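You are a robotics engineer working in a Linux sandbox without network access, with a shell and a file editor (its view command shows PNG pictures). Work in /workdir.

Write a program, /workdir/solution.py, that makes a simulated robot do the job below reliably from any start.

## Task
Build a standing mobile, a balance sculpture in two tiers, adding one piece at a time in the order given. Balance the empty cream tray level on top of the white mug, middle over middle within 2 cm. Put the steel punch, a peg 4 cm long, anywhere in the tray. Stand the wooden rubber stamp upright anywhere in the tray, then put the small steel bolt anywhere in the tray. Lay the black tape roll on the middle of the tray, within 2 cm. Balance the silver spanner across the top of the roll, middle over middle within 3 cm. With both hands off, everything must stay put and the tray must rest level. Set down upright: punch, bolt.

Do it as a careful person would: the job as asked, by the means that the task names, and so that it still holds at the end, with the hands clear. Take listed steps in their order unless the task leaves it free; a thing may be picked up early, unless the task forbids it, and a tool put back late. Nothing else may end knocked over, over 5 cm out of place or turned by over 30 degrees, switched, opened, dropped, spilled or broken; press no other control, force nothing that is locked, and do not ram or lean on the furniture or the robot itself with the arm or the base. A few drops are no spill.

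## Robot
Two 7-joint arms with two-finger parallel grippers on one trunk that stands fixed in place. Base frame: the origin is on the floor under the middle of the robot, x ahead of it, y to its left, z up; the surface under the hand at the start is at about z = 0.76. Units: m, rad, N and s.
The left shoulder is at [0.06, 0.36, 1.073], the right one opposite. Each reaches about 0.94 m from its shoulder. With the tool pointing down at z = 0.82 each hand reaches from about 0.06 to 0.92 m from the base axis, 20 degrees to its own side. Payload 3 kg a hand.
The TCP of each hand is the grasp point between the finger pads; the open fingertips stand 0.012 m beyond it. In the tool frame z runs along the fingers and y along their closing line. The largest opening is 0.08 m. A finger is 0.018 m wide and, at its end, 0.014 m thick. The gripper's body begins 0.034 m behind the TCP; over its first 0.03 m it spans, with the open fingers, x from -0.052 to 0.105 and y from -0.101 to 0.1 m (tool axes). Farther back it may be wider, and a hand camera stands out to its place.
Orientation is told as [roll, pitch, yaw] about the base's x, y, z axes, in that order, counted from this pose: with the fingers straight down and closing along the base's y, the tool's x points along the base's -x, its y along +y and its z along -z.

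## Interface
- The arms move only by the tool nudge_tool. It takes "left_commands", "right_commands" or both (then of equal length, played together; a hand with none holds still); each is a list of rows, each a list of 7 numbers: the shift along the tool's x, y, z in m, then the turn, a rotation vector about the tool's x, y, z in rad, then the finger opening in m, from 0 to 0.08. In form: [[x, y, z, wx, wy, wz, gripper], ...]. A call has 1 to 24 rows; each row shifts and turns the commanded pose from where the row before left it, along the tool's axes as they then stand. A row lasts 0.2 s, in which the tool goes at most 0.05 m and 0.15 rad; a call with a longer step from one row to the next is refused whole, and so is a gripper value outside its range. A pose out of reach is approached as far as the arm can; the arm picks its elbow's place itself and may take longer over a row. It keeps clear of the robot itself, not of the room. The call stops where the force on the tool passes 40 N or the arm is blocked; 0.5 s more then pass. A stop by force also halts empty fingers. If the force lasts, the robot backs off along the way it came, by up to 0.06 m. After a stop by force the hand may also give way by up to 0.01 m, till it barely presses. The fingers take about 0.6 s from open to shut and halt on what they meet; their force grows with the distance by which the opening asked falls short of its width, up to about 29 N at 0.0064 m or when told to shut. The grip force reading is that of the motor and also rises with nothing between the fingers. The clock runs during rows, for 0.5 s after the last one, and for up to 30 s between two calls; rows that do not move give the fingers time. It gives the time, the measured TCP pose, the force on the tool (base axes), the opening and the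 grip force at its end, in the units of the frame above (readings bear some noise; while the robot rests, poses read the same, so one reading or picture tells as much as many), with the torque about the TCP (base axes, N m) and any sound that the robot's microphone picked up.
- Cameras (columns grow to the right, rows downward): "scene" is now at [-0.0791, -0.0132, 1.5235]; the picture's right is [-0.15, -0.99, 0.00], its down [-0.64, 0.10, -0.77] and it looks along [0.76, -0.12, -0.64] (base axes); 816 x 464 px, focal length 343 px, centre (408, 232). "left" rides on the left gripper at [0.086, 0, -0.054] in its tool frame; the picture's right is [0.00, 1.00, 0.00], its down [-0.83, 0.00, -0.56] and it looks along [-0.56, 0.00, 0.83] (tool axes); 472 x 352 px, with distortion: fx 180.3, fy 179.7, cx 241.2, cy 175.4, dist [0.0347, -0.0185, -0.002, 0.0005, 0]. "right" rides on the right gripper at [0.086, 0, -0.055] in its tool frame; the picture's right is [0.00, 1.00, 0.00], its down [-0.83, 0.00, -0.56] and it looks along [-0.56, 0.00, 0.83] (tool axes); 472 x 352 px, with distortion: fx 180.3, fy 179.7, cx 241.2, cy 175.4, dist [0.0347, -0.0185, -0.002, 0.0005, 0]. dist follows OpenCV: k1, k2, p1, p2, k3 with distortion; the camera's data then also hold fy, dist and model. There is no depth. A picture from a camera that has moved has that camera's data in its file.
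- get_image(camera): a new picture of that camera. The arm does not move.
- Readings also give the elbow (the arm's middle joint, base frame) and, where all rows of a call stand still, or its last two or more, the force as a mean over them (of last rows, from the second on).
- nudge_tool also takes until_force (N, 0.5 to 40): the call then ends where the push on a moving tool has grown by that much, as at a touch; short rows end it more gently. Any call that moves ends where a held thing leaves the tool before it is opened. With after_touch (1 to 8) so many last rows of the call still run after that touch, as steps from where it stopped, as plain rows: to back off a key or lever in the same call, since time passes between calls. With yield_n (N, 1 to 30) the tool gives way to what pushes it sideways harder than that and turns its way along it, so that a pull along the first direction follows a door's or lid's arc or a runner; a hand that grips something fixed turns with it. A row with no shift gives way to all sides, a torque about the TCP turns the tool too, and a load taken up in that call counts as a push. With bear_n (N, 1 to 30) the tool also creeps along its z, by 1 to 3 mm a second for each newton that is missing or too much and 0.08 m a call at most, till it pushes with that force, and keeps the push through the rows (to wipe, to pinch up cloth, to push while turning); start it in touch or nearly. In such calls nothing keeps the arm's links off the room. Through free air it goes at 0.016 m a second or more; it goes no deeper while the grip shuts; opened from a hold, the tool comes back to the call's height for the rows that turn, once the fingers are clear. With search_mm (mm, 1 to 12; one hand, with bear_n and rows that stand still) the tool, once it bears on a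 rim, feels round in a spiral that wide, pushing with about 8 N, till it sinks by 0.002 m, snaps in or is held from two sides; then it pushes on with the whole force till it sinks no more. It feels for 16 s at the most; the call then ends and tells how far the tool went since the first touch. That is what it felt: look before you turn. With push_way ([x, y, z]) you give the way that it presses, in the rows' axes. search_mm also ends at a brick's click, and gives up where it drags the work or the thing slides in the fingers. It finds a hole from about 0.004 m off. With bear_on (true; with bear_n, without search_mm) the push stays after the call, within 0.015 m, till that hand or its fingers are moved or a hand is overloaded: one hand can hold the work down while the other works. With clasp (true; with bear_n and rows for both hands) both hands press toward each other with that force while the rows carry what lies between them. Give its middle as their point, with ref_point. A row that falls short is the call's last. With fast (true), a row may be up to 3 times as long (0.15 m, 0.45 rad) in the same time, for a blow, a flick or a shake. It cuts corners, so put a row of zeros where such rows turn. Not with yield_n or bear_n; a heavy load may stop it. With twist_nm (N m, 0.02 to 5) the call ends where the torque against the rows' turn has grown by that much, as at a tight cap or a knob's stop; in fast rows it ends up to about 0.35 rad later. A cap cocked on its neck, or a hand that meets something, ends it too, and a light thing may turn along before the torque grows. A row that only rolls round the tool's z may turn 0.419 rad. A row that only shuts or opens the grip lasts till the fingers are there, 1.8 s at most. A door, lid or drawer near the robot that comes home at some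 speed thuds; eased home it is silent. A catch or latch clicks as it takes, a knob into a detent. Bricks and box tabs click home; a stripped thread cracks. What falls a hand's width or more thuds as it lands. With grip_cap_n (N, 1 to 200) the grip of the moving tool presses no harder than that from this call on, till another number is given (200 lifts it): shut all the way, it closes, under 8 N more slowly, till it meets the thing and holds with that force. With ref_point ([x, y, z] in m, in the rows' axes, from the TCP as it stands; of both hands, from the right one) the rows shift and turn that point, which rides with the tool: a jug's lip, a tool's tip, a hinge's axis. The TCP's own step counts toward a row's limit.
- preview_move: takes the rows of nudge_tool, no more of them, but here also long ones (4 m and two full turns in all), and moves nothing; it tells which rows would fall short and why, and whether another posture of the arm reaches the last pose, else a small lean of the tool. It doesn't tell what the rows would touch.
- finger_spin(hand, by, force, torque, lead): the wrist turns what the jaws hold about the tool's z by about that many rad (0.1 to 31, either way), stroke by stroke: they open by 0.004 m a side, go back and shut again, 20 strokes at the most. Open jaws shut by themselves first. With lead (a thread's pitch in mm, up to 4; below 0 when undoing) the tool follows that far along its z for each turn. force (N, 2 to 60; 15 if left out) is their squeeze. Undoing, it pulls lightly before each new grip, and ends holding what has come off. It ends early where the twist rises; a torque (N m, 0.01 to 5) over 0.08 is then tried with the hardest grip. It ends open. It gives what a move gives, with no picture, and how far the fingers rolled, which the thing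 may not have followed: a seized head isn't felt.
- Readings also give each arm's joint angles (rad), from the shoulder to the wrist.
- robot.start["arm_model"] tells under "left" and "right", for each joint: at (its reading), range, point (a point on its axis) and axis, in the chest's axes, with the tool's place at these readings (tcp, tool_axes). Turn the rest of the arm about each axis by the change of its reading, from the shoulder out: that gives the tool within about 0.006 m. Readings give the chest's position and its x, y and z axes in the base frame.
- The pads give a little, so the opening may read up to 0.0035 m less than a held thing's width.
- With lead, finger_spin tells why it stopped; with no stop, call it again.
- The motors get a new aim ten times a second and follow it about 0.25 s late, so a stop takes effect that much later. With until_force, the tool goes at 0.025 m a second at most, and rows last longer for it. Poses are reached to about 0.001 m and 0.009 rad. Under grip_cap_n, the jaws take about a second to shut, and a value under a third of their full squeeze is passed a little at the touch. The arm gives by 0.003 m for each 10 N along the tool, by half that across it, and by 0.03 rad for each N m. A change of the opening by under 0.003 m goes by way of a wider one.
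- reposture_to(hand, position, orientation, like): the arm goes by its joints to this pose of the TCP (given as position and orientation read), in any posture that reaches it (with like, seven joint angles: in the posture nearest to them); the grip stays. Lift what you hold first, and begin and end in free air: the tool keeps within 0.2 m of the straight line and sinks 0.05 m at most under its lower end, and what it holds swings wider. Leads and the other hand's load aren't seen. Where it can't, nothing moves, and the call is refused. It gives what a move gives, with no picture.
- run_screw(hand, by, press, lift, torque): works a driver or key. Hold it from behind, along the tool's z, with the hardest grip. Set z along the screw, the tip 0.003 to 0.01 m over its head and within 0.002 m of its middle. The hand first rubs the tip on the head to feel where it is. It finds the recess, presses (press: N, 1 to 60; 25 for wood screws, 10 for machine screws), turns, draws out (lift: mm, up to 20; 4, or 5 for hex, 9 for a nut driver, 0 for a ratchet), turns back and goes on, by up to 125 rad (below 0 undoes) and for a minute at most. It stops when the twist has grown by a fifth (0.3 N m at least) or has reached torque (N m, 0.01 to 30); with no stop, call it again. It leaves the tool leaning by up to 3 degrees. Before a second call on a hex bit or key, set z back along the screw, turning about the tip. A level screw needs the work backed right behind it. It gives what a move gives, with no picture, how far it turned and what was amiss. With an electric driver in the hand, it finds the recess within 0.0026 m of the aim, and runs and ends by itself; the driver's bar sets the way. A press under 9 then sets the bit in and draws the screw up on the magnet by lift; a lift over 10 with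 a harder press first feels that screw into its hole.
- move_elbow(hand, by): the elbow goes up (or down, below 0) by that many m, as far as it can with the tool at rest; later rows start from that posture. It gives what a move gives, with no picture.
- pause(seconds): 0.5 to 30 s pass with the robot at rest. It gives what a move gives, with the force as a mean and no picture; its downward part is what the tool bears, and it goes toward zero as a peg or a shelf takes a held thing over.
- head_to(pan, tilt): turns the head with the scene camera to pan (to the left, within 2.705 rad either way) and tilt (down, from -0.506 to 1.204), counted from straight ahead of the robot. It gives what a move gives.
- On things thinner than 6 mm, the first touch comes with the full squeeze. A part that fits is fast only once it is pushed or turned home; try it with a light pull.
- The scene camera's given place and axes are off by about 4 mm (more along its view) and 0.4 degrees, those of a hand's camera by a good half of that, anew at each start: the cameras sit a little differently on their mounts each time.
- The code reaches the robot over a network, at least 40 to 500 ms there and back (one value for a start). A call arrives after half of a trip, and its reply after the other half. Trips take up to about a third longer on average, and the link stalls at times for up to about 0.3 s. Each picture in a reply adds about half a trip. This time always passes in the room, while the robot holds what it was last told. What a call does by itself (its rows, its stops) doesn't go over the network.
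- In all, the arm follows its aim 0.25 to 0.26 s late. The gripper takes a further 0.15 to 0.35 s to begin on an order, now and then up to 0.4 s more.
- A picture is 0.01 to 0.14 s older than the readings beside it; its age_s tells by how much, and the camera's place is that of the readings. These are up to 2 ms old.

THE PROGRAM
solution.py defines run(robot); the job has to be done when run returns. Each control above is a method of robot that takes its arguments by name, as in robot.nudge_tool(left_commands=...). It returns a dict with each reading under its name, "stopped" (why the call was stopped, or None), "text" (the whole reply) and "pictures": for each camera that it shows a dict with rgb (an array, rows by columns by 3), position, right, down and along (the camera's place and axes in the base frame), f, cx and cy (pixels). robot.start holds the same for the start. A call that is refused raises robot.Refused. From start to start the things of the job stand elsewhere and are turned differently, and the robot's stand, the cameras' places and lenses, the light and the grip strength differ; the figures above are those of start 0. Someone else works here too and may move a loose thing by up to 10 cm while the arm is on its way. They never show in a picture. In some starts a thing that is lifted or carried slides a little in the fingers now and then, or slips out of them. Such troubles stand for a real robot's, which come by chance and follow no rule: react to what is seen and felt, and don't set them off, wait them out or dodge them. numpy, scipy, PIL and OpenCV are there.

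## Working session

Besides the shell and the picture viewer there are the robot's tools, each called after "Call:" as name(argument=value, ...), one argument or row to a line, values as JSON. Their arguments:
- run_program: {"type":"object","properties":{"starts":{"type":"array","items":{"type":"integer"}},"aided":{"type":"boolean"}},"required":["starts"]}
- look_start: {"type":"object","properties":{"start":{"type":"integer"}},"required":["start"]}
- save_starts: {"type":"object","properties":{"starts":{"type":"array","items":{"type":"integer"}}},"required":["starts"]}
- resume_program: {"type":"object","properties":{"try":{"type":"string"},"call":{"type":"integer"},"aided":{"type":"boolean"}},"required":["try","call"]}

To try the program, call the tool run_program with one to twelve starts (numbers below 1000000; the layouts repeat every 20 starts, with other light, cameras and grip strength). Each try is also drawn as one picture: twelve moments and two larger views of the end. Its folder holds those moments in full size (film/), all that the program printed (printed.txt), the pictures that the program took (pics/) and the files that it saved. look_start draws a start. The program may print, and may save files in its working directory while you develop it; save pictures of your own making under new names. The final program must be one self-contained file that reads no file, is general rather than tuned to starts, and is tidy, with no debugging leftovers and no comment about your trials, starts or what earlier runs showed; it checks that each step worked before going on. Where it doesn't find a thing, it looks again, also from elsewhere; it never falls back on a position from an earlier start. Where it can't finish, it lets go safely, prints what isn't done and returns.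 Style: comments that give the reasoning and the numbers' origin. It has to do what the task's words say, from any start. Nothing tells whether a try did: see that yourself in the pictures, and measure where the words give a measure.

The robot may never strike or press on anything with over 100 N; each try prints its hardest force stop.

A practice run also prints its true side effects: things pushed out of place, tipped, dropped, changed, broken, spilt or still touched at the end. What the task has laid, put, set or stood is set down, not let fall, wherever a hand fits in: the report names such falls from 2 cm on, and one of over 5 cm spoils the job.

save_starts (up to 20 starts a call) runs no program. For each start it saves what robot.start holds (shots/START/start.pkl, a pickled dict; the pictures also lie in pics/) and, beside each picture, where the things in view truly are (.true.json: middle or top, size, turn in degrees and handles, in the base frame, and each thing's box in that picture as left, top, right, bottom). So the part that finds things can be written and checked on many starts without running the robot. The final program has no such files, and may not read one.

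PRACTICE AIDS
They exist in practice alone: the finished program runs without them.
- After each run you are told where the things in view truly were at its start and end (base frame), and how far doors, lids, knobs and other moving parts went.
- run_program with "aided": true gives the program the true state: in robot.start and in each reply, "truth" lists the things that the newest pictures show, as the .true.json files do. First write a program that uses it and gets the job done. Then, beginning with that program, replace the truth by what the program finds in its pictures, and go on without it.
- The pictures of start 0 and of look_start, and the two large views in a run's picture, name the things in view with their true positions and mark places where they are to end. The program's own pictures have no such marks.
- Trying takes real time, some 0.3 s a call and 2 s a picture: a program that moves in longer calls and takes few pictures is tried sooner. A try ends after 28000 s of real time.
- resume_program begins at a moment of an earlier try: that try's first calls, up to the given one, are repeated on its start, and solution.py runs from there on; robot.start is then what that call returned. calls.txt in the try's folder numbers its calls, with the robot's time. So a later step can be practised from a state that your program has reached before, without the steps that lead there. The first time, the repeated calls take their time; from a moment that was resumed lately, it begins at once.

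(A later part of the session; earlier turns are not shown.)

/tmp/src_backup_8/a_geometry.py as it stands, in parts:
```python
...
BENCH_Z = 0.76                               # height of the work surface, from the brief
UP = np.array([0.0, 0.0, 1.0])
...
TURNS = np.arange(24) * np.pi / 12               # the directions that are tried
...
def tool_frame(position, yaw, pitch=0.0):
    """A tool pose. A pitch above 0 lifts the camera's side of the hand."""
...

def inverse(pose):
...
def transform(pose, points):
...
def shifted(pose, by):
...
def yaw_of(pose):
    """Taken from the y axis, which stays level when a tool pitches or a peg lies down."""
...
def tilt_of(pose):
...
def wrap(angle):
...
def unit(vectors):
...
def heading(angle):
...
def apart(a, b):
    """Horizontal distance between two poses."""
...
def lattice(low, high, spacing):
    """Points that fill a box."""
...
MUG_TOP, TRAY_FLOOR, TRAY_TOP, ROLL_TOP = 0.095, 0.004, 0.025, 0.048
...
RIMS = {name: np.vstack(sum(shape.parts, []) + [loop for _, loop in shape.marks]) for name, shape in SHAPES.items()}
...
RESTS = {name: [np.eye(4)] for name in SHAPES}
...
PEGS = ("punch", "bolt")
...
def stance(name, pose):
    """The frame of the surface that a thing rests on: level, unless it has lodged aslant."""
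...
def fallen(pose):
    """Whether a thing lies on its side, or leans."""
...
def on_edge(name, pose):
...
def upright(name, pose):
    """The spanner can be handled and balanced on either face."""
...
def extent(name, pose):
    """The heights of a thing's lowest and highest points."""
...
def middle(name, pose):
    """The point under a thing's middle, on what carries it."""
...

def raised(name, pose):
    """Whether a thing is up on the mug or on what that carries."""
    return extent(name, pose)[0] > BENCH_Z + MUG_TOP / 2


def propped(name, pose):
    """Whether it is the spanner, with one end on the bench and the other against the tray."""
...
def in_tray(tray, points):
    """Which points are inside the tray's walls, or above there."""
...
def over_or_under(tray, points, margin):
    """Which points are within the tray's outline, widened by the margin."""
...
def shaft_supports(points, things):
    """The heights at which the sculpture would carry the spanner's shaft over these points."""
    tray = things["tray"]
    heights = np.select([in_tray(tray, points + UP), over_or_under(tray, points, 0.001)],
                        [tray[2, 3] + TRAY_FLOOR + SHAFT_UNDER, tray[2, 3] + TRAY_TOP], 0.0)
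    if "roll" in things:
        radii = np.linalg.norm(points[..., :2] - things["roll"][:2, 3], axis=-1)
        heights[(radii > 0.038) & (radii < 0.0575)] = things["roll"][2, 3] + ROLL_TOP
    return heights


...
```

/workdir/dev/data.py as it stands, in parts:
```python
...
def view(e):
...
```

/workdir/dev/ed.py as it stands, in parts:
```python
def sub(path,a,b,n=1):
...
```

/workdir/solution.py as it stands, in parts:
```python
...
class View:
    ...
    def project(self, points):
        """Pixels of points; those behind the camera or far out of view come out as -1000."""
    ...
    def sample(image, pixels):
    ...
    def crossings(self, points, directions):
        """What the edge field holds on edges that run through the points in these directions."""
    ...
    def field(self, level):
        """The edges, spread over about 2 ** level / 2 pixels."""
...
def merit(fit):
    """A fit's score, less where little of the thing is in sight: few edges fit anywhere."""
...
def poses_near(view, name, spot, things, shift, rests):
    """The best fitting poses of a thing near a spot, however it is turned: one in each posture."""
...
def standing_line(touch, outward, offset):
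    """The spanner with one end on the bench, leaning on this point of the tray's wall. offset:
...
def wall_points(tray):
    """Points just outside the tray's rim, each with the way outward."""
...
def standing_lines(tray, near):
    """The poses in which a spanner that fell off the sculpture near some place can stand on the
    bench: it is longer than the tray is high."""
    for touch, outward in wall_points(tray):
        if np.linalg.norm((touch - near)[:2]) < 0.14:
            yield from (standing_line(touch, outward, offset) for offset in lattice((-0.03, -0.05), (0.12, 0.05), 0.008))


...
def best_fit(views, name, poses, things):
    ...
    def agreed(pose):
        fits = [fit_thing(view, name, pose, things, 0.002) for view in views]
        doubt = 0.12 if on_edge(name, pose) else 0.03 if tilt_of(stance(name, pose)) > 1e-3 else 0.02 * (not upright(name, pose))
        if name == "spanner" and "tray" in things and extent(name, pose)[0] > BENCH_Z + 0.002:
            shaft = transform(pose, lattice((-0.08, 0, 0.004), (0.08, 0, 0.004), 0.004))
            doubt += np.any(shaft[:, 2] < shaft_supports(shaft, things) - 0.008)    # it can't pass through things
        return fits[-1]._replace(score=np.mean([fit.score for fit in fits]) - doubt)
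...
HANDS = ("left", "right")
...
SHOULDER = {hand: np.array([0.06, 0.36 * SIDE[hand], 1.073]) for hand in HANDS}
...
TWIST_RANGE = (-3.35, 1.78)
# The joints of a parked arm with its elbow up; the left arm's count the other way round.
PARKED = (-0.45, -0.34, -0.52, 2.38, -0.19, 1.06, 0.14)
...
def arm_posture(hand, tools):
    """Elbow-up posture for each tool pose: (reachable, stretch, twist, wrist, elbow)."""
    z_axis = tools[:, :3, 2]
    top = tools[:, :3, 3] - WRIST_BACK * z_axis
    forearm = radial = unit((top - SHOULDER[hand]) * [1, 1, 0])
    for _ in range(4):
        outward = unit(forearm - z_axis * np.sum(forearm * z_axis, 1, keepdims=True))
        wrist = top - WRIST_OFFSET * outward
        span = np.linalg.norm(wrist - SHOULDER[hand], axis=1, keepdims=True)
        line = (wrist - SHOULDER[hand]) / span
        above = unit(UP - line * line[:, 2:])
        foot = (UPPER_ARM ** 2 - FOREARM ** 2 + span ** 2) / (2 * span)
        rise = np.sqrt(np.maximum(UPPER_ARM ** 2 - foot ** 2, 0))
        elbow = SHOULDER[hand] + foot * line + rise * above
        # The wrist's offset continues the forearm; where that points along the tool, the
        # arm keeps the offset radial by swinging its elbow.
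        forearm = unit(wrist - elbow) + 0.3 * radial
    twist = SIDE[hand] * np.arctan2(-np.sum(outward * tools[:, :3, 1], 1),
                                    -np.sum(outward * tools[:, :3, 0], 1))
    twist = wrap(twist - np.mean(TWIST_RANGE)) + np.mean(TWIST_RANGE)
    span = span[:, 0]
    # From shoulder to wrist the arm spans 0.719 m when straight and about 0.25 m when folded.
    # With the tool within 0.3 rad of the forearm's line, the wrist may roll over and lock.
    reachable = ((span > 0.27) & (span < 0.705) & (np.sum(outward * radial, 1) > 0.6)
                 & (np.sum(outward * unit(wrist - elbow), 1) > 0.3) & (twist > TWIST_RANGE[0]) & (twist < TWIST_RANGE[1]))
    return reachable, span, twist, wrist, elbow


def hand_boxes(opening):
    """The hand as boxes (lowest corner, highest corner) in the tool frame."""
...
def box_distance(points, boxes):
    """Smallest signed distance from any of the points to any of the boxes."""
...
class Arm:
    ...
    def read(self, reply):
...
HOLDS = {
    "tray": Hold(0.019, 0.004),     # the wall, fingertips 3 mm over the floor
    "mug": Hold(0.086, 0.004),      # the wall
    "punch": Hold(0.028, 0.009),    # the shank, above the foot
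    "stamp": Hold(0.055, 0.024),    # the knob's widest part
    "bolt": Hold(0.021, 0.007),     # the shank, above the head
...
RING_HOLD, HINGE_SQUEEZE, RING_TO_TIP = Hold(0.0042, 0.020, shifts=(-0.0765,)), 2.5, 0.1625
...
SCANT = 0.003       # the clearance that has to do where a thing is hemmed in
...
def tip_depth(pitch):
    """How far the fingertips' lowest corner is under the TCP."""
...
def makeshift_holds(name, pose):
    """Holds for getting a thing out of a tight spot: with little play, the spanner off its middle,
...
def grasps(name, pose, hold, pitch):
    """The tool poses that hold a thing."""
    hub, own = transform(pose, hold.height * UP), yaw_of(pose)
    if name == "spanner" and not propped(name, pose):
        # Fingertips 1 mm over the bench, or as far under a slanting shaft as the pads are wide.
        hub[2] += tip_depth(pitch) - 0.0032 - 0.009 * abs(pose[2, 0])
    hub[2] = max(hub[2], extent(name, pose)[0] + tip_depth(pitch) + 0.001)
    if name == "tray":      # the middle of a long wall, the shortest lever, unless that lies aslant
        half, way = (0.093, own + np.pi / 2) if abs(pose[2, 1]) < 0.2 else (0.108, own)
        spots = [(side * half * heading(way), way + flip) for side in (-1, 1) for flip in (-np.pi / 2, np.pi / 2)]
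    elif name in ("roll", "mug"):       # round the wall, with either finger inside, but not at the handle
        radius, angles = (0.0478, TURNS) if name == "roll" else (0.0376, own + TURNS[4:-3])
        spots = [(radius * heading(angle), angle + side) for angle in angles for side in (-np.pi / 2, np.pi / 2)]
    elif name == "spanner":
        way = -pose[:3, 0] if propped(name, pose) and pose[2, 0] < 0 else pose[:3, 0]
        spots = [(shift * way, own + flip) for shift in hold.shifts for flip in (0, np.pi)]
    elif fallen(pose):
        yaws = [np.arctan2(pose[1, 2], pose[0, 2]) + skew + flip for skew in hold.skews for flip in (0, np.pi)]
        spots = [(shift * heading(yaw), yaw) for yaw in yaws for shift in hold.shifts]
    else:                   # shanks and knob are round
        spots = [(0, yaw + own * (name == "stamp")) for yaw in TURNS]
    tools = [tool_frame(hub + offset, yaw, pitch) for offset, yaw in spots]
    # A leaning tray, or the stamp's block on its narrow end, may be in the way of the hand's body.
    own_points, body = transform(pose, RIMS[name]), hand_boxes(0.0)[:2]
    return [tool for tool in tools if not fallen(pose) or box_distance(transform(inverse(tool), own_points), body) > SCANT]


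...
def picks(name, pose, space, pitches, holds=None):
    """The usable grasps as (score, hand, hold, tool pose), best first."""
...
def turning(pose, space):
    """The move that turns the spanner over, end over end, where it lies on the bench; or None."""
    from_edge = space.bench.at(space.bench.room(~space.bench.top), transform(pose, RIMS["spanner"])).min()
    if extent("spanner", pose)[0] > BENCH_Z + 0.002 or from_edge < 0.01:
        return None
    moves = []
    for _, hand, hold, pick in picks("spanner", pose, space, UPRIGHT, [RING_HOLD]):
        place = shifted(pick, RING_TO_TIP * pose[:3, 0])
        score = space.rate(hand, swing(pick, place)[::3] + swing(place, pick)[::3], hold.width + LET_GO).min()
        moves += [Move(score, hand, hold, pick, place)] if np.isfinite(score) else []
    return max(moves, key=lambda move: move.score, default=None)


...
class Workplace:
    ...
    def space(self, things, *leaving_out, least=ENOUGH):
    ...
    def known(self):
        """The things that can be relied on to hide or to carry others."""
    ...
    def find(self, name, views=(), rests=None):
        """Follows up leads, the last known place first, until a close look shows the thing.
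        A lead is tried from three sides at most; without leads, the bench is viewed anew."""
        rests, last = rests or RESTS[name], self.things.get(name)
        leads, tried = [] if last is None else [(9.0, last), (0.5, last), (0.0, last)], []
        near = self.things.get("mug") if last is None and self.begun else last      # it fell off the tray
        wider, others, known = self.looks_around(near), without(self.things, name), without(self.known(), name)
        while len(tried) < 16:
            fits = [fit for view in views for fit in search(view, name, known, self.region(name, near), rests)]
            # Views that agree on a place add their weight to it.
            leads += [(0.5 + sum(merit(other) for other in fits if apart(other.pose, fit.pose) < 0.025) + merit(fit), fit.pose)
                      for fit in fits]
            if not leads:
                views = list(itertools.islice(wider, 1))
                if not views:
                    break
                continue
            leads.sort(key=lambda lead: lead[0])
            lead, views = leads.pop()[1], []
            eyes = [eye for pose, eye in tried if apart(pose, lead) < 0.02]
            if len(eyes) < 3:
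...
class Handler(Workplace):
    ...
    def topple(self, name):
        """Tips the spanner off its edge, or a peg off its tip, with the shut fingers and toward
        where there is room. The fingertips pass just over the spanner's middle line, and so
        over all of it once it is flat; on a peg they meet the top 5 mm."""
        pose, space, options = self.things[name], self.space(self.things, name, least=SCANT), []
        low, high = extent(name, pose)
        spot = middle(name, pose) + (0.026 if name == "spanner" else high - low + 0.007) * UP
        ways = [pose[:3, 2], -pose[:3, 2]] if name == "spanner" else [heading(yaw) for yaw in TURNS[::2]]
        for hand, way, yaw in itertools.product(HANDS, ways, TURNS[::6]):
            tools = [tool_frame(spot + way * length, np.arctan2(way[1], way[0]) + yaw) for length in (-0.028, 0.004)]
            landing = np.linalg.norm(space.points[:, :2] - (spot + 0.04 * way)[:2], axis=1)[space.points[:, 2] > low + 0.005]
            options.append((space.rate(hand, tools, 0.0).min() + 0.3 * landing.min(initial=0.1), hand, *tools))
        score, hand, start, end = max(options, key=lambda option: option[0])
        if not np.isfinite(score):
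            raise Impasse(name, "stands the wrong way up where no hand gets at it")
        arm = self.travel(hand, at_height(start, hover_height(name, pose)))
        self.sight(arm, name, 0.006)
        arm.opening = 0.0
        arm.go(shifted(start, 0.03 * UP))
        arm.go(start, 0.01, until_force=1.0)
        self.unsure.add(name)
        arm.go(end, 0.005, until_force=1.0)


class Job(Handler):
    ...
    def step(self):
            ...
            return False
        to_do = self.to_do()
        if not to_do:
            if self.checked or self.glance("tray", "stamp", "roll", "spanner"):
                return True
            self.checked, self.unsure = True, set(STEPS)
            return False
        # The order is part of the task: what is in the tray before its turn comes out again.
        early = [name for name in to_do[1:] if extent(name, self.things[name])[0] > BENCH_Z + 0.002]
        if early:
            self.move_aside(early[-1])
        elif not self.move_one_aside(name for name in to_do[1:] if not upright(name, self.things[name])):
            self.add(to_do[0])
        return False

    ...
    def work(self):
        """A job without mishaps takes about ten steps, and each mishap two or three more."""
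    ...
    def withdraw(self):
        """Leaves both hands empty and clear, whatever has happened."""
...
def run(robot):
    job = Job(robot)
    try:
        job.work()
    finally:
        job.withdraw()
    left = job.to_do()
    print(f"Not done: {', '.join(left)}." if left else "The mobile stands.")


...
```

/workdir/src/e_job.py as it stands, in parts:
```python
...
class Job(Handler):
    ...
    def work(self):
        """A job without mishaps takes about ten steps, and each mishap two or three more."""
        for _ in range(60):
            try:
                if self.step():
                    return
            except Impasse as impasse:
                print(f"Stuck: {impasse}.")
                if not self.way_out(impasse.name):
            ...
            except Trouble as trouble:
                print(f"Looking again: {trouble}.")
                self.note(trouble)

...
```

```bash
cd /workdir; for f in src/a_geometry.py src/d_view.py src/d2_find.py src/b_arm.py src/c_plan.py src/e_job.py; do awk -v f=${f#src/} 'length>120{print f":"NR":"$0}' $f; done
```

```text
d2_find.py:30:    return {name: (values * view.open).astype(np.float32) for name, values in dict(bench=bench, wood=wood, pale=pale).items()}
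d2_find.py:124:            yield from (standing_line(touch, outward, offset) for offset in lattice((-0.03, -0.05), (0.12, 0.05), 0.008))
d2_find.py:129:    lines, sides = np.array(list(lines)).reshape(-1, 4, 4), lattice((-0.08, -0.0065, 0.005), (0.08, 0.0065, 0.005), 0.016)
d2_find.py:134:        matches = np.sum(view.sample(view.field(3), view.project(points)) * view.crossings(points, poses[:, None, :3, 0]), -1)
d2_find.py:171:        doubt = 0.12 if on_edge(name, pose) else 0.03 if tilt_of(stance(name, pose)) > 1e-3 else 0.02 * (not upright(name, pose))
d2_find.py:235:    cells = np.dstack([*np.meshgrid(np.linspace(-0.1, 0.1, 101), np.linspace(-0.085, 0.085, 86)), np.full((86, 101), TRAY_FLOOR)])
d2_find.py:255:        if np.linalg.norm(middle(name, fit.pose) - middle(other, pose)) < (0.009 if "spanner" in (name, other) else 0.015):
d2_find.py:259:    if name in PEGS and extent(name, fit.pose)[0] > BENCH_Z + 0.002:    # the tray's own edges fit a peg astride its wall
b_arm.py:46:                 & (np.sum(outward * unit(wrist - elbow), 1) > 0.3) & (twist > TWIST_RANGE[0]) & (twist < TWIST_RANGE[1]))
c_plan.py:86:    return [tool for tool in tools if not fallen(pose) or box_distance(transform(inverse(tool), own_points), body) > SCANT]
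c_plan.py:98:        tool = shifted(tool, [-thing[0, 3], -thing[1, 3], max(level - extent(name, thing)[0], BENCH_Z + tip_depth(pitch))])
c_plan.py:179:            total = min(score, place[0]) + 0.2 * (score + place[0]) - 0.0003 * abs(wrap(yaw_of(place[1]) - yaw_of(tool)))
c_plan.py:195:    tools = [tool_frame(end[:3, 3] + RING_TO_TIP * (np.sin(angle) * UP - np.cos(angle) * way), yaw, lean * min(angle / 1.2, 1))
c_plan.py:247:        radii = [min(np.linalg.norm((top + end * heading(yaw) - SHOULDER[hand])[:2]) for hand in HANDS) for end in (-0.082, 0.082)]
c_plan.py:285:        body = np.vstack([body] + [transform(arm.held, RIMS[arm.load][::3] * (scale, scale, 1)) for scale in (1, 0.6, 0.2)])
e_job.py:150:            leads += [(0.5 + sum(merit(other) for other in fits if apart(other.pose, fit.pose) < 0.025) + merit(fit), fit.pose)
e_job.py:268:        length = next(length for length in np.arange(0, 1, 0.01) if not over_or_under(tray, points + length * way, 0.015).any())
e_job.py:296:        poses = [pose for shift in (0.012, 0.1) for pose in poses_near(view, "mug", mug[:3, 3], self.things, shift, RESTS["mug"])]
e_job.py:405:            landing = np.linalg.norm(space.points[:, :2] - (spot + 0.04 * way)[:2], axis=1)[space.points[:, 2] > low + 0.005]
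e_job.py:474:        tools = np.array([shifted(tool, 0.1 * UP) for goal in goals for tool in grasps(name, goal.pose, HOLDS[name], 0.0)])
e_job.py:486:            ways = [(rest, picks(name, pose, tight, pitches + (0.85,), [hold])) for hold in END_HOLDS for rest in RESTS[name][:2]]
e_job.py:490:            ways += [(rest, picks(name, pose, now, pitches)), (rest, picks(name, pose, tight, steep, makeshift_holds(name, pose)))]
```

```bash
cd /workdir/dev; cp -r ../src /tmp/src_backup_9; python - <<'E'
from ed import *
sub(F,'''    return {name: (values * view.open).astype(np.float32) for name, values in dict(bench=bench, wood=wood, pale=pale).items()}''',
'''    maps = {"bench": bench, "wood": wood, "pale": pale}
    return {name: (values * view.open).astype(np.float32) for name, values in maps.items()}''')
sub(F,'''    for touch, outward in wall_points(tray):
        if np.linalg.norm((touch - near)[:2]) < 0.14:
            yield from (standing_line(touch, outward, offset) for offset in lattice((-0.03, -0.05), (0.12, 0.05), 0.008))''',
'''    offsets = lattice((-0.03, -0.05), (0.12, 0.05), 0.008)
    for touch, outward in wall_points(tray):
        if np.linalg.norm((touch - near)[:2]) < 0.14:
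            yield from (standing_line(touch, outward, offset) for offset in offsets)''')
sub(F,'''    lines, sides = np.array(list(lines)).reshape(-1, 4, 4), lattice((-0.08, -0.0065, 0.005), (0.08, 0.0065, 0.005), 0.016)
''','''    lines = np.array(list(lines)).reshape(-1, 4, 4)
    sides = lattice((-0.08, -0.0065, 0.005), (0.08, 0.0065, 0.005), 0.016)
''')
sub(F,'''        matches = np.sum(view.sample(view.field(3), view.project(points)) * view.crossings(points, poses[:, None, :3, 0]), -1)
''','''        found = view.sample(view.field(3), view.project(points))
        matches = np.sum(found * view.crossings(points, poses[:, None, :3, 0]), -1)
''')
sub(F,'''        doubt = 0.12 if on_edge(name, pose) else 0.03 if tilt_of(stance(name, pose)) > 1e-3 else 0.02 * (not upright(name, pose))
''','''        lodged = tilt_of(stance(name, pose)) > 1e-3
        doubt = 0.12 if on_edge(name, pose) else 0.03 if lodged else 0.0 if upright(name, pose) else 0.02
''')
sub(F,'''    tray = things["tray"]
    cells = np.dstack([*np.meshgrid(np.linspace(-0.1, 0.1, 101), np.linspace(-0.085, 0.085, 86)), np.full((86, 101), TRAY_FLOOR)])
    floor = transform(tray, cells)
''','''    x, y = np.meshgrid(np.linspace(-0.1, 0.1, 101), np.linspace(-0.085, 0.085, 86))      # 2 mm cells
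    floor = transform(things["tray"], np.dstack([x, y, np.full(x.shape, TRAY_FLOOR)]))
''')
sub(F,'''        if np.linalg.norm(middle(name, fit.pose) - middle(other, pose)) < (0.009 if "spanner" in (name, other) else 0.015):
''','''        nearest = 0.009 if "spanner" in (name, other) else 0.015
        if np.linalg.norm(middle(name, fit.pose) - middle(other, pose)) < nearest:
''')
sub(F,'''    if name in PEGS and extent(name, fit.pose)[0] > BENCH_Z + 0.002:    # the tray's own edges fit a peg astride its wall
        return in_tray(things["tray"], transform(fit.pose, RIMS[name]) + UP).mean() > 0.75
    if extent(name, fit.pose)[0] > BENCH_Z + 0.002 or propped(name, fit.pose):
''','''    if name in PEGS and off_bench(name, fit.pose):      # the tray's own edges fit a peg astride its wall
        return in_tray(things["tray"], transform(fit.pose, RIMS[name]) + UP).mean() > 0.75
    if off_bench(name, fit.pose) or propped(name, fit.pose):
''')
sub(F,'''"tray" in things and extent(name, pose)[0] > BENCH_Z + 0.002:''','''"tray" in things and off_bench(name, pose):''')
sub(P,'''    if extent("spanner", pose)[0] > BENCH_Z + 0.002 or from_edge < 0.01:''','''    if off_bench("spanner", pose) or from_edge < 0.01:''')
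sub(J,'''if extent(name, self.things[name])[0] > BENCH_Z + 0.002]''','''if off_bench(name, self.things[name])]''')
sub(G,'''def raised(name, pose):''','''def off_bench(name, pose):
    """Whether something else carries a thing, be it only the tray's floor."""
    return extent(name, pose)[0] > BENCH_Z + TRAY_FLOOR / 2


def raised(name, pose):''')
sub(A,'''    reachable = ((span > 0.27) & (span < 0.705) & (np.sum(outward * radial, 1) > 0.6)
                 & (np.sum(outward * unit(wrist - elbow), 1) > 0.3) & (twist > TWIST_RANGE[0]) & (twist < TWIST_RANGE[1]))''',
'''    reachable = ((span > 0.27) & (span < 0.705) & (twist > TWIST_RANGE[0]) & (twist < TWIST_RANGE[1])
                 & (np.sum(outward * radial, 1) > 0.6) & (np.sum(outward * unit(wrist - elbow), 1) > 0.3))''')
sub(A,'''# The joints of a parked arm with its elbow up; the left arm's count the other way round.''','''# The joints of a parked arm with its elbow up. The arms are mirror images and read alike.''')
sub(P,'''    # A leaning tray, or the stamp's block on its narrow end, may be in the way of the hand's body.
    own_points, body = transform(pose, RIMS[name]), hand_boxes(0.0)[:2]
    return [tool for tool in tools if not fallen(pose) or box_distance(transform(inverse(tool), own_points), body) > SCANT]''',
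'''    if not fallen(pose):
        return tools
    # A leaning tray, or the stamp's block on its narrow end, may be in the way of the hand's body.
    own_points, body = transform(pose, RIMS[name]), hand_boxes(0.0)[:2]
    return [tool for tool in tools if box_distance(transform(inverse(tool), own_points), body) > SCANT]''')
sub(P,'''        tool = shifted(tool, [-thing[0, 3], -thing[1, 3], max(level - extent(name, thing)[0], BENCH_Z + tip_depth(pitch))])''',
'''        z = max(level - extent(name, thing)[0], BENCH_Z + tip_depth(pitch))
        tool = shifted(tool, [-thing[0, 3], -thing[1, 3], z])''')
sub(P,'''            total = min(score, place[0]) + 0.2 * (score + place[0]) - 0.0003 * abs(wrap(yaw_of(place[1]) - yaw_of(tool)))''',
'''            turn = abs(wrap(yaw_of(place[1]) - yaw_of(tool)))
            total = min(score, place[0]) + 0.2 * (score + place[0]) - 0.0003 * turn''')
sub(P,'''    tools = [tool_frame(end[:3, 3] + RING_TO_TIP * (np.sin(angle) * UP - np.cos(angle) * way), yaw, lean * min(angle / 1.2, 1))
             for angle in np.linspace(0, 1.4, 15)]''',
'''    tools = [tool_frame(end[:3, 3] + RING_TO_TIP * (np.sin(angle) * UP - np.cos(angle) * way),
                        yaw, lean * min(angle / 1.2, 1)) for angle in np.linspace(0, 1.4, 15)]''')
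sub(P,'''        radii = [min(np.linalg.norm((top + end * heading(yaw) - SHOULDER[hand])[:2]) for hand in HANDS) for end in (-0.082, 0.082)]''',
'''        radii = [min(np.linalg.norm((top + end * heading(yaw) - SHOULDER[hand])[:2]) for hand in HANDS)
                 for end in (-0.082, 0.082)]''')
sub(P,'''        body = np.vstack([body] + [transform(arm.held, RIMS[arm.load][::3] * (scale, scale, 1)) for scale in (1, 0.6, 0.2)])''',
'''        load = np.vstack([RIMS[arm.load][::3] * (scale, scale, 1) for scale in (1, 0.6, 0.2)])
        body = np.vstack([body, transform(arm.held, load)])''')
sub(J,'''            # Views that agree on a place add their weight to it.
            leads += [(0.5 + sum(merit(other) for other in fits if apart(other.pose, fit.pose) < 0.025) + merit(fit), fit.pose)
                      for fit in fits]
''','''            for fit in fits:        # views that agree on a place add their weight to it
                support = sum(merit(other) for other in fits if apart(other.pose, fit.pose) < 0.025)
                leads.append((0.5 + support + merit(fit), fit.pose))
''')
sub(J,'''        length = next(length for length in np.arange(0, 1, 0.01) if not over_or_under(tray, points + length * way, 0.015).any())''',
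'''        length = next(length for length in np.arange(0, 1, 0.01)
                      if not over_or_under(tray, points + length * way, 0.015).any())''')
sub(J,'''        poses = [pose for shift in (0.012, 0.1) for pose in poses_near(view, "mug", mug[:3, 3], self.things, shift, RESTS["mug"])]''',
'''        poses = [pose for shift in (0.012, 0.1)
                 for pose in poses_near(view, "mug", mug[:3, 3], self.things, shift, RESTS["mug"])]''')
sub(J,'''            landing = np.linalg.norm(space.points[:, :2] - (spot + 0.04 * way)[:2], axis=1)[space.points[:, 2] > low + 0.005]
''','''            landing = np.linalg.norm(around - (spot + 0.04 * way)[:2], axis=1)
''')
sub(J,'''        for hand, way, yaw in itertools.product(HANDS, ways, TURNS[::6]):''','''        around = space.points[space.points[:, 2] > low + 0.005, :2]
        for hand, way, yaw in itertools.product(HANDS, ways, TURNS[::6]):''')
sub(J,'''        tools = np.array([shifted(tool, 0.1 * UP) for goal in goals for tool in grasps(name, goal.pose, HOLDS[name], 0.0)])''',
'''        tools = np.array([shifted(tool, 0.1 * UP)
                          for goal in goals for tool in grasps(name, goal.pose, HOLDS[name], 0.0)])''')
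sub(J,'''            ways = [(rest, picks(name, pose, tight, pitches + (0.85,), [hold])) for hold in END_HOLDS for rest in RESTS[name][:2]]''',
'''            ways = [(rest, picks(name, pose, tight, pitches + (0.85,), [hold]))
                    for hold in END_HOLDS for rest in RESTS[name][:2]]''')
sub(J,'''            ways += [(rest, picks(name, pose, now, pitches)), (rest, picks(name, pose, tight, steep, makeshift_holds(name, pose)))]''',
'''            ways += [(rest, picks(name, pose, now, pitches)),
                     (rest, picks(name, pose, tight, steep, makeshift_holds(name, pose)))]''')
sub(J,'''    try:
        job.work()
    finally:
        job.withdraw()
''','''    try:
        job.work()
    except Exception as error:      # whatever went wrong, the hands still have to let go
        print(f"Stopped by {error!r}.")
    job.withdraw()
''')
s=open('/workdir/src/a_geometry.py').read()
doc='''"""Builds a standing mobile: the tray on the mug; punch, stamp, bolt and tape roll in the tray;
the spanner across the roll.

There is no depth, but the things' shapes and the bench's height are known. So each thing is
found by its colour in wide views, and then measured to a millimetre or two by fitting its
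shape to the edges in a close view of a hand's camera. Each move is planned against these
shapes, looked at before the fingers shut, while the load hangs and after it is let go, and
ended by touch. The next step always follows from where the things are, so one that has been
moved, has slipped or has fallen over is found again, stood up if need be, and set down anew.

The parts, in order: frames, things, pictures, finding, arms, planning, the job.
"""

'''
open('/workdir/src/a_geometry.py','w').write(doc+s)
E
cd ..; ./build.sh; awk 'length>120' solution.py; wc solution.py; python - <<'E'
import ast,re
src=open('/workdir/solution.py').read();t=ast.parse(src)
names=[n.name for n in ast.walk(t) if isinstance(n,(ast.FunctionDef,ast.ClassDef))]
for n in t.body:
    if isinstance(n,ast.Assign):
        for g in n.targets: names+=[x.id for x in ast.walk(g) if isinstance(x,ast.Name)]
for n in set(names):
    if len(re.findall(r'\b'+n+r'\b',src))<2: print('unused',n)
for f in ast.walk(t):
    if isinstance(f,ast.FunctionDef):
        st={x.id for x in ast.walk(f) if isinstance(x,ast.Name) and isinstance(x.ctx,ast.Store)}|{a.arg for a in f.args.args}
        ld={x.id for x in ast.walk(f) if isinstance(x,ast.Name) and isinstance(x.ctx,ast.Load)}
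        if st-ld-{'_','self'}: print(f.name,st-ld-{'_','self'})
E
```

```text
  2231  15139 118471 solution.py
```

```bash
cd /workdir; ls runs | awk -F_ '{print $1}' | uniq -c | tr '\n' ' '; echo; for r in runs/027_* runs/*_start1[01][0-9]; do grep -H -A1 "slipped\|slid in" $r/log.txt 2>/dev/null | sed 's/log.txt//; s/Looking again: //' | paste -sd' ' | sed 's/runs\/[0-9]*_start[0-9]*\/-//g' | grep . | cut -c1-260; done
```

```text
      1 002       1 003       1 004       6 005      12 006       1 007       1 008       1 009       6 010       1 011       4 012       4 013       4 014       4 015       6 016       6 017       5 018      10 019       1 020      10 021       4 022       1 023       4 024       5 025       1 026      12 027       1 028       1 029       1 030 
runs/027_start144/:the punch slipped out of the hand.    [40] pic 19 hand at [0.486 0.257 0.839]
runs/019_start101/:the bolt slipped out of the hand.    [44] pic 19 hand at [0.631 0.122 0.804] -- runs/019_start101/:the stamp has slid in the fingers.    [153] pic 51 hand at [0.58  0.317 0.845] -- runs/019_start101/:the stamp slipped out of the hand.    [15
runs/019_start102/:the stamp has slid in the fingers.    [115] pic 41 hand at [0.642 0.157 0.953] -- runs/019_start102/:the roll has slid in the fingers.    [182] pic 62 hand at [0.787 0.218 0.824] -- runs/019_start102/:the roll has slid in the fingers.    [20
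runs/019_start106/:the stamp slipped out of the hand.    [42] pic 19 hand at [0.54  0.14  0.847] -- runs/019_start106/:the punch slipped out of the hand.    [108] pic 38 hand at [0.525 0.17  0.872] -- runs/019_start106/:the bolt slipped out of the hand.    [17
runs/019_start107/:the punch slipped out of the hand.    [64] pic 27 hand at [0.665 0.082 0.818]
runs/019_start109/:the bolt has slid in the fingers.    [38] pic 19 hand at [0.591 0.084 0.801] -- runs/019_start109/:the bolt slipped out of the hand.    [68] pic 26 hand at [ 0.78  -0.187  0.805]
runs/021_start110/:the spanner slipped out of the hand.    [72] pic 25 hand at [0.614 0.075 0.81 ]
runs/021_start111/:the punch slipped out of the hand.    [68] pic 26 hand at [0.521 0.374 0.816] -- runs/021_start111/:the punch has slid in the fingers.    [92] pic 33 hand at [0.519 0.372 0.817] -- runs/021_start111/:the punch slipped out of the hand.    [11
runs/021_start112/:the punch slipped out of the hand.    [126] pic 39 hand at [0.599 0.092 0.865]
runs/021_start113/:the spanner slipped out of the hand.    [159] pic 55 hand at [0.682 0.236 0.791]
runs/021_start117/:the bolt has slid in the fingers.    [197] pic 59 hand at [0.475 0.194 0.802]
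```

```bash
cd /workdir; ./build.sh src/x_aided.py
```

```text
(no output)
```

Call:
run_program(
  starts=[152,153,154,155,156,157,158,159,160,161,162,163],
)

```text
start 152: the program ran to its end; ended at 446 s after 213 calls; force stops 0; side effects: none; picture: runs/031_start152/film.png
truly, at the start (base frame, m): sample tray middle [0.667, -0.354, 0.772], turned 90.0 degrees; mug middle [0.553, -0.098, 0.807], turned 22.0 degrees; spare punch middle [0.661, 0.241, 0.78], turned -179.0 degrees; sample tray top [0.667, -0.354, 0.764], turned 90.0 degrees; rubber stamp middle [0.625, 0.023, 0.795], turned 150.0 degrees; cover bolt middle [0.503, 0.04, 0.773], turned 165.0 degrees; duct tape middle [0.868, 0.161, 0.784], turned -90.0 degrees; spanner middle [0.632, 0.403, 0.764], turned 90.0 degrees; mouse shell middle [0.959, 0.358, 0.782], turned 62.0 degrees
truly, at the end (base frame, m): sample tray middle [0.538, -0.104, 0.867], turned 60.0 degrees; spare punch middle [0.607, -0.144, 0.879], turned -180.0 degrees; rubber stamp middle [0.465, -0.062, 0.894], turned -120.0 degrees; cover bolt middle [0.617, -0.086, 0.872], turned 149.0 degrees; duct tape middle [0.537, -0.106, 0.883], turned 15.0 degrees; spanner middle [0.539, -0.102, 0.909], turned 60.0 degrees
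LEFT [] cpu 91 troubles 0

start 153: the program ran to its end; ended at 374 s after 169 calls; force stops 0; side effects: none; picture: runs/031_start153/film.png
truly, at the start (base frame, m): sample tray middle [0.556, -0.467, 0.772], turned 90.0 degrees; mug middle [0.532, -0.068, 0.807], turned 128.0 degrees; spare punch middle [0.606, 0.276, 0.78], turned 14.0 degrees; sample tray top [0.556, -0.467, 0.764], turned 90.0 degrees; rubber stamp middle [0.537, 0.22, 0.795], turned -102.0 degrees; cover bolt middle [0.595, 0.193, 0.773], turned -16.0 degrees; duct tape middle [0.841, 0.079, 0.784], turned -1.0 degrees; spanner middle [0.685, 0.395, 0.764], turned 90.0 degrees
truly, at the end (base frame, m): sample tray middle [0.545, -0.082, 0.867], turned 60.0 degrees; spare punch middle [0.614, -0.123, 0.879], turned 119.0 degrees; sample tray top [0.545, -0.082, 0.859], turned 60.0 degrees; rubber stamp middle [0.472, -0.042, 0.894], turned -120.0 degrees; cover bolt middle [0.57, -0.162, 0.872], turned -16.0 degrees; duct tape middle [0.546, -0.083, 0.883], turned -120.0 degrees; spanner middle [0.546, -0.082, 0.909], turned 61.0 degrees; sponge middle [0.58, -0.9, 0.776]; degreaser spray trigger middle [0.586, -1.06, 0.94], turned to -0.0 degrees (shut 0.0, open 20.0)
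truly, parts that move: tally counter key slides from 0 (shut) to 7 (open) mm: -0 at the start, -0 to -0 on the way, -0 at the end; tally counter zeroing knob turns from 0 (shut) to 36000 (open) degrees: 0 at the start, 0 to 0 on the way, 0 at the end; degreaser spray trigger turns from 0 (shut) to 20 (open) degrees: -0 at the start, -0 to -0 on the way, -0 at the end
LEFT [] cpu 87 troubles 0

start 154: the program ran to its end; ended at 471 s after 218 calls; force stops 0; side effects: none; picture: runs/031_start154/film.png
truly, at the start (base frame, m): sample tray middle [0.543, -0.473, 0.772], turned 90.0 degrees; mug middle [0.591, -0.223, 0.807], turned 173.0 degrees; spare punch middle [0.494, -0.075, 0.78], turned -120.0 degrees; sample tray top [0.543, -0.473, 0.764], turned 90.0 degrees; rubber stamp middle [0.554, -0.047, 0.795], turned -78.0 degrees; cover bolt middle [0.619, 0.146, 0.773], turned 12.0 degrees; duct tape middle [0.717, 0.056, 0.784], turned 180.0 degrees; spanner middle [0.554, 0.382, 0.764], turned 90.0 degrees; mouse shell middle [0.909, 0.308, 0.782], turned 62.0 degrees
truly, at the end (base frame, m): sample tray middle [0.61, -0.226, 0.867], turned 90.0 degrees; mug middle [0.591, -0.223, 0.807], turned 173.0 degrees; rubber stamp middle [0.529, -0.225, 0.894], turned -90.0 degrees; duct tape middle [0.61, -0.228, 0.883], turned -135.0 degrees; spanner middle [0.609, -0.229, 0.909], turned 91.0 degrees
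LEFT [] cpu 91 troubles 0

start 155: the program ran to its end; ended at 557 s after 265 calls; force stops 0; side effects: none; picture: runs/031_start155/film.png
truly, at the start (base frame, m): sample tray middle [0.63, -0.456, 0.772], turned 90.0 degrees; mug middle [0.672, -0.123, 0.807], turned 103.0 degrees; spare punch middle [0.479, -0.003, 0.78], turned -10.0 degrees; sample tray top [0.63, -0.456, 0.764], turned 90.0 degrees; rubber stamp middle [0.653, 0.262, 0.795], turned -145.0 degrees; cover bolt middle [0.636, 0.104, 0.773], turned -33.0 degrees; duct tape middle [0.828, 0.08, 0.784], turned -93.0 degrees; spanner middle [0.517, 0.345, 0.764], turned 90.0 degrees; mouse shell middle [0.84, -0.361, 0.774], turned -17.0 degrees
truly, at the end (base frame, m): sample tray middle [0.678, -0.142, 0.867], turned 90.0 degrees; mug middle [0.672, -0.123, 0.807], turned 103.0 degrees; rubber stamp middle [0.595, -0.143, 0.894], turned -90.0 degrees; duct tape middle [0.679, -0.141, 0.883], turned -139.0 degrees; spanner middle [0.676, -0.141, 0.909], turned 91.0 degrees; sponge middle [0.58, -0.9, 0.776]; degreaser spray trigger middle [0.586, -1.06, 0.94], turned to -0.0 degrees (shut 0.0, open 20.0)
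truly, parts that move: tally counter key slides from 0 (shut) to 7 (open) mm: -0 at the start, -0 to -0 on the way, -0 at the end; tally counter zeroing knob turns from 0 (shut) to 36000 (open) degrees: 0 at the start, 0 to 0 on the way, 0 at the end; degreaser spray trigger turns from 0 (shut) to 20 (open) degrees: -0 at the start, -0 to -0 on the way, -0 at the end
LEFT [] cpu 89 troubles 3

start 156: the program ran to its end; ended at 465 s after 216 calls; force stops 0; side effects: none; picture: runs/031_start156/film.png
truly, at the start (base frame, m): sample tray middle [0.046, -0.807, 0.772], turned 45.0 degrees; mug middle [0.389, -0.533, 0.807], turned -64.0 degrees; spare punch middle [0.48, -0.291, 0.78], turned -116.0 degrees; sample tray top [0.046, -0.807, 0.764], turned 45.0 degrees; rubber stamp middle [0.656, -0.365, 0.795], turned 46.0 degrees; cover bolt middle [0.513, -0.499, 0.773], turned -74.0 degrees; duct tape middle [0.673, -0.646, 0.786], turned 41.0 degrees; spanner middle [0.742, -0.153, 0.764], turned 45.0 degrees; counting dish middle [0.191, -1.054, 0.781], turned 45.0 degrees; mouse shell middle [0.339, -0.92, 0.774], turned -62.0 degrees
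truly, at the end (base frame, m): sample tray middle [0.382, -0.516, 0.867], turned 150.0 degrees; mug middle [0.389, -0.533, 0.807], turned -64.0 degrees; spare punch middle [0.421, -0.449, 0.879], turned 169.0 degrees; sample tray top [0.382, -0.516, 0.859], turned 150.0 degrees; rubber stamp middle [0.34, -0.588, 0.894], turned -30.0 degrees; cover bolt middle [0.462, -0.493, 0.872], turned 121.0 degrees; duct tape middle [0.383, -0.518, 0.883], turned -19.0 degrees; spanner middle [0.383, -0.516, 0.909], turned -7.0 degrees; mouse shell middle [0.339, -0.92, 0.774], turned -62.0 degrees; button insert middle [0.454, -0.954, 0.798], turned 127.0 degrees; button insert middle [0.452, -0.96, 0.792], turned 116.0 degrees; button insert middle [0.496, -0.926, 0.78], turned 88.0 degrees; button insert middle [0.466, -0.945, 0.773], turned -151.0 degrees; button insert middle [0.448, -0.977, 0.787], turned -69.0 degrees; button insert middle [0.496, -0.932, 0.775], turned 11.0 degrees; button insert middle [0.512, -0.903, 0.768], turned -47.0 degrees
truly, parts that move: tally counter key slides from 0 (shut) to 7 (open) mm: -0 at the start, -0 to -0 on the way, -0 at the end; press ram slides from 0 (shut) to 31 (open) mm: 0 at the start, 0 to 0 on the way, 0 at the end
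LEFT [] cpu 76 troubles 0

start 157: the program ran to its end; ended at 789 s after 382 calls; force stops 0; side effects: none; picture: runs/031_start157/film.png
truly, at the start (base frame, m): sample tray middle [0.523, -0.363, 0.772], turned 90.0 degrees; mug middle [0.624, -0.027, 0.807], turned -15.0 degrees; spare punch middle [0.535, 0.261, 0.78], turned -78.0 degrees; sample tray top [0.523, -0.363, 0.764], turned 90.0 degrees; rubber stamp middle [0.488, -0.009, 0.795], turned 89.0 degrees; cover bolt middle [0.475, 0.194, 0.773], turned 105.0 degrees; duct tape middle [0.742, 0.109, 0.784], turned 179.0 degrees; spanner middle [0.407, 0.061, 0.764], turned 90.0 degrees; mouse shell middle [0.859, 0.308, 0.782], turned 62.0 degrees
truly, at the end (base frame, m): sample tray middle [0.608, -0.023, 0.867], turned 76.0 degrees; spare punch middle [0.684, -0.044, 0.879], turned -77.0 degrees; rubber stamp middle [0.527, 0.0, 0.894], turned 75.0 degrees; cover bolt middle [0.653, -0.092, 0.872], turned 74.0 degrees; duct tape middle [0.609, -0.021, 0.883], turned 132.0 degrees; spanner middle [0.609, -0.02, 0.909], turned 77.0 degrees; sponge middle [0.53, -0.95, 0.776]
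LEFT [] cpu 161 troubles 5

start 158: the program ran to its end; ended at 533 s after 252 calls; force stops 0; side effects: none; picture: runs/031_start158/film.png
truly, at the start (base frame, m): sample tray middle [0.539, -0.319, 0.772], turned 90.0 degrees; mug middle [0.505, -0.14, 0.807], turned 169.0 degrees; spare punch middle [0.553, 0.129, 0.78], turned -128.0 degrees; sample tray top [0.539, -0.319, 0.764], turned 90.0 degrees; rubber stamp middle [0.628, 0.106, 0.795], turned 115.0 degrees; cover bolt middle [0.523, -0.01, 0.773], turned -59.0 degrees; duct tape middle [0.805, 0.19, 0.784], turned -90.0 degrees; spanner middle [0.477, 0.163, 0.764], turned 90.0 degrees; mouse shell middle [0.909, 0.358, 0.782], turned 62.0 degrees
truly, at the end (base frame, m): sample tray middle [0.612, -0.169, 0.867], turned -90.0 degrees; spare punch middle [0.532, -0.17, 0.879], turned -113.0 degrees; sample tray top [0.612, -0.169, 0.859], turned -90.0 degrees; rubber stamp middle [0.694, -0.166, 0.894], turned 89.0 degrees; cover bolt middle [0.553, -0.113, 0.872], turned -104.0 degrees; duct tape middle [0.614, -0.166, 0.883], turned -120.0 degrees; spanner middle [0.615, -0.167, 0.909], turned 91.0 degrees; sponge middle [0.58, -0.9, 0.776]; degreaser spray trigger middle [0.586, -1.06, 0.94], turned to -0.0 degrees (shut 0.0, open 20.0)
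truly, parts that move: degreaser spray trigger turns from 0 (shut) to 20 (open) degrees: -0 at the start, -0 to -0 on the way, -0 at the end
LEFT [] cpu 102 troubles 2

start 159: the program ran to its end; ended at 401 s after 195 calls; force stops 0; side effects: none; picture: runs/031_start159/film.png
truly, at the start (base frame, m): sample tray middle [0.577, -0.428, 0.772], turned 90.0 degrees; mug middle [0.478, -0.093, 0.807], turned 83.0 degrees; spare punch middle [0.681, 0.02, 0.78], turned -176.0 degrees; sample tray top [0.577, -0.428, 0.764], turned 90.0 degrees; rubber stamp middle [0.475, 0.337, 0.795], turned -42.0 degrees; cover bolt middle [0.535, 0.055, 0.773], turned 110.0 degrees; duct tape middle [0.877, 0.082, 0.784], turned -5.0 degrees; spanner middle [0.483, 0.485, 0.764], turned 90.0 degrees; mouse shell middle [0.84, -0.361, 0.774], turned -17.0 degrees; button insert middle [0.946, -0.303, 0.798], turned 172.0 degrees; button insert middle [0.949, -0.309, 0.792], turned 161.0 degrees; button insert middle [0.956, -0.254, 0.78], turned 133.0 degrees; button insert middle [0.948, -0.288, 0.773], turned -106.0 degrees; button insert middle [0.951, -0.226, 0.768], turned -2.0 degrees; button insert middle [0.958, -0.324, 0.787], turned -24.0 degrees; button insert middle [0.959, -0.258, 0.775], turned 56.0 degrees
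truly, at the end (base frame, m): sample tray middle [0.478, -0.112, 0.867], turned 60.0 degrees; spare punch middle [0.546, -0.153, 0.879], turned 154.0 degrees; rubber stamp middle [0.406, -0.071, 0.894], turned -119.0 degrees; cover bolt middle [0.558, -0.095, 0.872], turned 125.0 degrees; duct tape middle [0.48, -0.114, 0.883], turned 51.0 degrees; spanner middle [0.481, -0.112, 0.909], turned 84.0 degrees; sponge middle [0.58, -0.9, 0.776]; degreaser spray trigger middle [0.586, -1.06, 0.94], turned to -0.0 degrees (shut 0.0, open 20.0)
truly, parts that move: tally counter key slides from 0 (shut) to 7 (open) mm: -0 at the start, -0 to -0 on the way, -0 at the end; tally counter zeroing knob turns from 0 (shut) to 36000 (open) degrees: 0 at the start, 0 to 0 on the way, 0 at the end; degreaser spray trigger turns from 0 (shut) to 20 (open) degrees: -0 at the start, -0 to -0 on the way, -0 at the end
LEFT [] cpu 86 troubles 0

start 160: the program ran to its end; ended at 518 s after 231 calls; force stops 0; side effects: none; picture: runs/031_start160/film.png
truly, at the start (base frame, m): sample tray middle [0.605, -0.278, 0.772], turned 90.0 degrees; mug middle [0.655, 0.006, 0.807], turned 63.0 degrees; spare punch middle [0.61, 0.329, 0.78], turned 40.0 degrees; sample tray top [0.605, -0.278, 0.764], turned 90.0 degrees; rubber stamp middle [0.635, 0.277, 0.795], turned 138.0 degrees; cover bolt middle [0.553, -0.096, 0.773], turned 37.0 degrees; duct tape middle [0.833, 0.154, 0.784], turned -178.0 degrees; spanner middle [0.503, 0.381, 0.764], turned 90.0 degrees; mouse shell middle [0.84, -0.411, 0.774], turned -17.0 degrees
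truly, at the end (base frame, m): sample tray middle [0.648, -0.01, 0.867], turned 60.0 degrees; spare punch middle [0.577, 0.03, 0.879], turned -65.0 degrees; rubber stamp middle [0.721, -0.052, 0.894], turned -120.0 degrees; cover bolt middle [0.623, 0.068, 0.872], turned 23.0 degrees; duct tape middle [0.648, -0.013, 0.883], turned -90.0 degrees; spanner middle [0.649, -0.01, 0.909], turned 61.0 degrees
truly, parts that move: tally counter zeroing knob turns from 0 (shut) to 36000 (open) degrees: 0 at the start, 0 to 0 on the way, 0 at the end
LEFT [] cpu 90 troubles 0

start 161: the program ran to its end; ended at 491 s after 237 calls; force stops 0; side effects: none; picture: runs/031_start161/film.png
truly, at the start (base frame, m): sample tray middle [0.573, -0.336, 0.772], turned 90.0 degrees; mug middle [0.644, -0.097, 0.807], turned 68.0 degrees; spare punch middle [0.63, 0.27, 0.78], turned 92.0 degrees; sample tray top [0.573, -0.336, 0.764], turned 90.0 degrees; rubber stamp middle [0.58, 0.318, 0.795], turned 179.0 degrees; cover bolt middle [0.714, 0.076, 0.773], turned 6.0 degrees; duct tape middle [0.787, 0.186, 0.784], turned -173.0 degrees; spanner middle [0.66, 0.458, 0.764], turned 90.0 degrees
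truly, at the end (base frame, m): sample tray middle [0.638, -0.115, 0.867], turned 75.0 degrees; mug middle [0.644, -0.097, 0.807], turned 68.0 degrees; spare punch middle [0.56, -0.094, 0.879], turned 92.0 degrees; rubber stamp middle [0.715, -0.136, 0.894], turned 75.0 degrees; cover bolt middle [0.565, -0.154, 0.872], turned -95.0 degrees; duct tape middle [0.637, -0.115, 0.883], turned -175.0 degrees; spanner middle [0.637, -0.114, 0.909], turned 75.0 degrees
LEFT [] cpu 101 troubles 1

start 162: the program ran to its end; ended at 488 s after 208 calls; force stops 0; side effects: none; picture: runs/031_start162/film.png
truly, at the start (base frame, m): sample tray middle [0.537, -0.407, 0.772], turned 90.0 degrees; mug middle [0.603, -0.02, 0.807], turned -69.0 degrees; spare punch middle [0.556, 0.187, 0.78], turned 13.0 degrees; sample tray top [0.537, -0.407, 0.764], turned 90.0 degrees; rubber stamp middle [0.548, 0.322, 0.795], turned 174.0 degrees; cover bolt middle [0.515, -0.143, 0.773], turned -22.0 degrees; duct tape middle [0.833, 0.205, 0.784], turned 90.0 degrees; spanner middle [0.591, 0.441, 0.764], turned 90.0 degrees; mouse shell middle [0.84, -0.361, 0.774], turned -17.0 degrees; button insert middle [0.946, -0.303, 0.798], turned 172.0 degrees; button insert middle [0.956, -0.254, 0.78], turned 133.0 degrees; button insert middle [0.951, -0.226, 0.768], turned -2.0 degrees; button insert middle [0.949, -0.309, 0.792], turned 161.0 degrees; button insert middle [0.948, -0.288, 0.773], turned -106.0 degrees; button insert middle [0.962, -0.222, 0.771], turned -179.0 degrees; button insert middle [0.959, -0.258, 0.775], turned 56.0 degrees
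truly, at the end (base frame, m): sample tray middle [0.599, -0.003, 0.867], turned -105.0 degrees; mug middle [0.603, -0.02, 0.807], turned -69.0 degrees; spare punch middle [0.675, -0.024, 0.879], turned 88.0 degrees; rubber stamp middle [0.518, 0.018, 0.894], turned -106.0 degrees; cover bolt middle [0.641, -0.076, 0.872], turned 8.0 degrees; duct tape middle [0.6, -0.004, 0.883], turned -14.0 degrees; spanner middle [0.6, -0.002, 0.909], turned 76.0 degrees; sponge middle [0.58, -0.9, 0.776]; degreaser spray trigger middle [0.586, -1.06, 0.94], turned to -0.0 degrees (shut 0.0, open 20.0)
truly, parts that move: degreaser spray trigger turns from 0 (shut) to 20 (open) degrees: -0 at the start, -0 to -0 on the way, -0 at the end
LEFT [] cpu 88 troubles 0

start 163: the program ran to its end; ended at 438 s after 196 calls; force stops 0; side effects: none; picture: runs/031_start163/film.png
truly, at the start (base frame, m): sample tray middle [0.536, -0.456, 0.772], turned 90.0 degrees; mug middle [0.478, -0.153, 0.807], turned -130.0 degrees; spare punch middle [0.467, 0.028, 0.78], turned 96.0 degrees; sample tray top [0.536, -0.456, 0.764], turned 90.0 degrees; rubber stamp middle [0.621, 0.119, 0.795], turned 159.0 degrees; cover bolt middle [0.451, 0.181, 0.773], turned 160.0 degrees; duct tape middle [0.76, 0.094, 0.784], turned 0.0 degrees; spanner middle [0.531, 0.158, 0.764], turned 90.0 degrees; mouse shell middle [0.79, -0.361, 0.774], turned -17.0 degrees; button insert middle [0.896, -0.303, 0.798], turned 172.0 degrees; button insert middle [0.899, -0.309, 0.792], turned 161.0 degrees; button insert middle [0.908, -0.324, 0.787], turned -24.0 degrees; button insert middle [0.898, -0.288, 0.773], turned -106.0 degrees; counting dish middle [0.78,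 -0.56, 0.781], turned 90.0 degrees; button insert middle [0.906, -0.254, 0.78], turned 133.0 degrees; button insert middle [0.9, -0.326, 0.769], turned 54.0 degrees
truly, at the end (base frame, m): sample tray middle [0.493, -0.141, 0.867], turned 59.0 degrees; spare punch middle [0.424, -0.1, 0.879], turned 110.0 degrees; sample tray top [0.493, -0.141, 0.859], turned 59.0 degrees; rubber stamp middle [0.561, -0.183, 0.894], turned -120.0 degrees; cover bolt middle [0.47, -0.063, 0.872], turned 161.0 degrees; duct tape middle [0.493, -0.141, 0.883], turned -30.0 degrees; spanner middle [0.491, -0.142, 0.909], turned 60.0 degrees; sponge middle [0.53, -0.9, 0.776]; degreaser spray trigger middle [0.536, -1.06, 0.94], turned to -0.0 degrees (shut 0.0, open 20.0); degreaser spray middle [0.53, -1.03, 0.872], turned 100.0 degrees
truly, parts that move: tally counter zeroing knob turns from 0 (shut) to 36000 (open) degrees: 0 at the start, 0 to 0 on the way, 0 at the end; tally counter key slides from 0 (shut) to 7 (open) mm: -0 at the start, -0 to -0 on the way, -0 at the end; degreaser spray trigger turns from 0 (shut) to 20 (open) degrees: -0 at the start, -0 to -0 on the way, -0 at the end
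LEFT [] cpu 91 troubles 0
```

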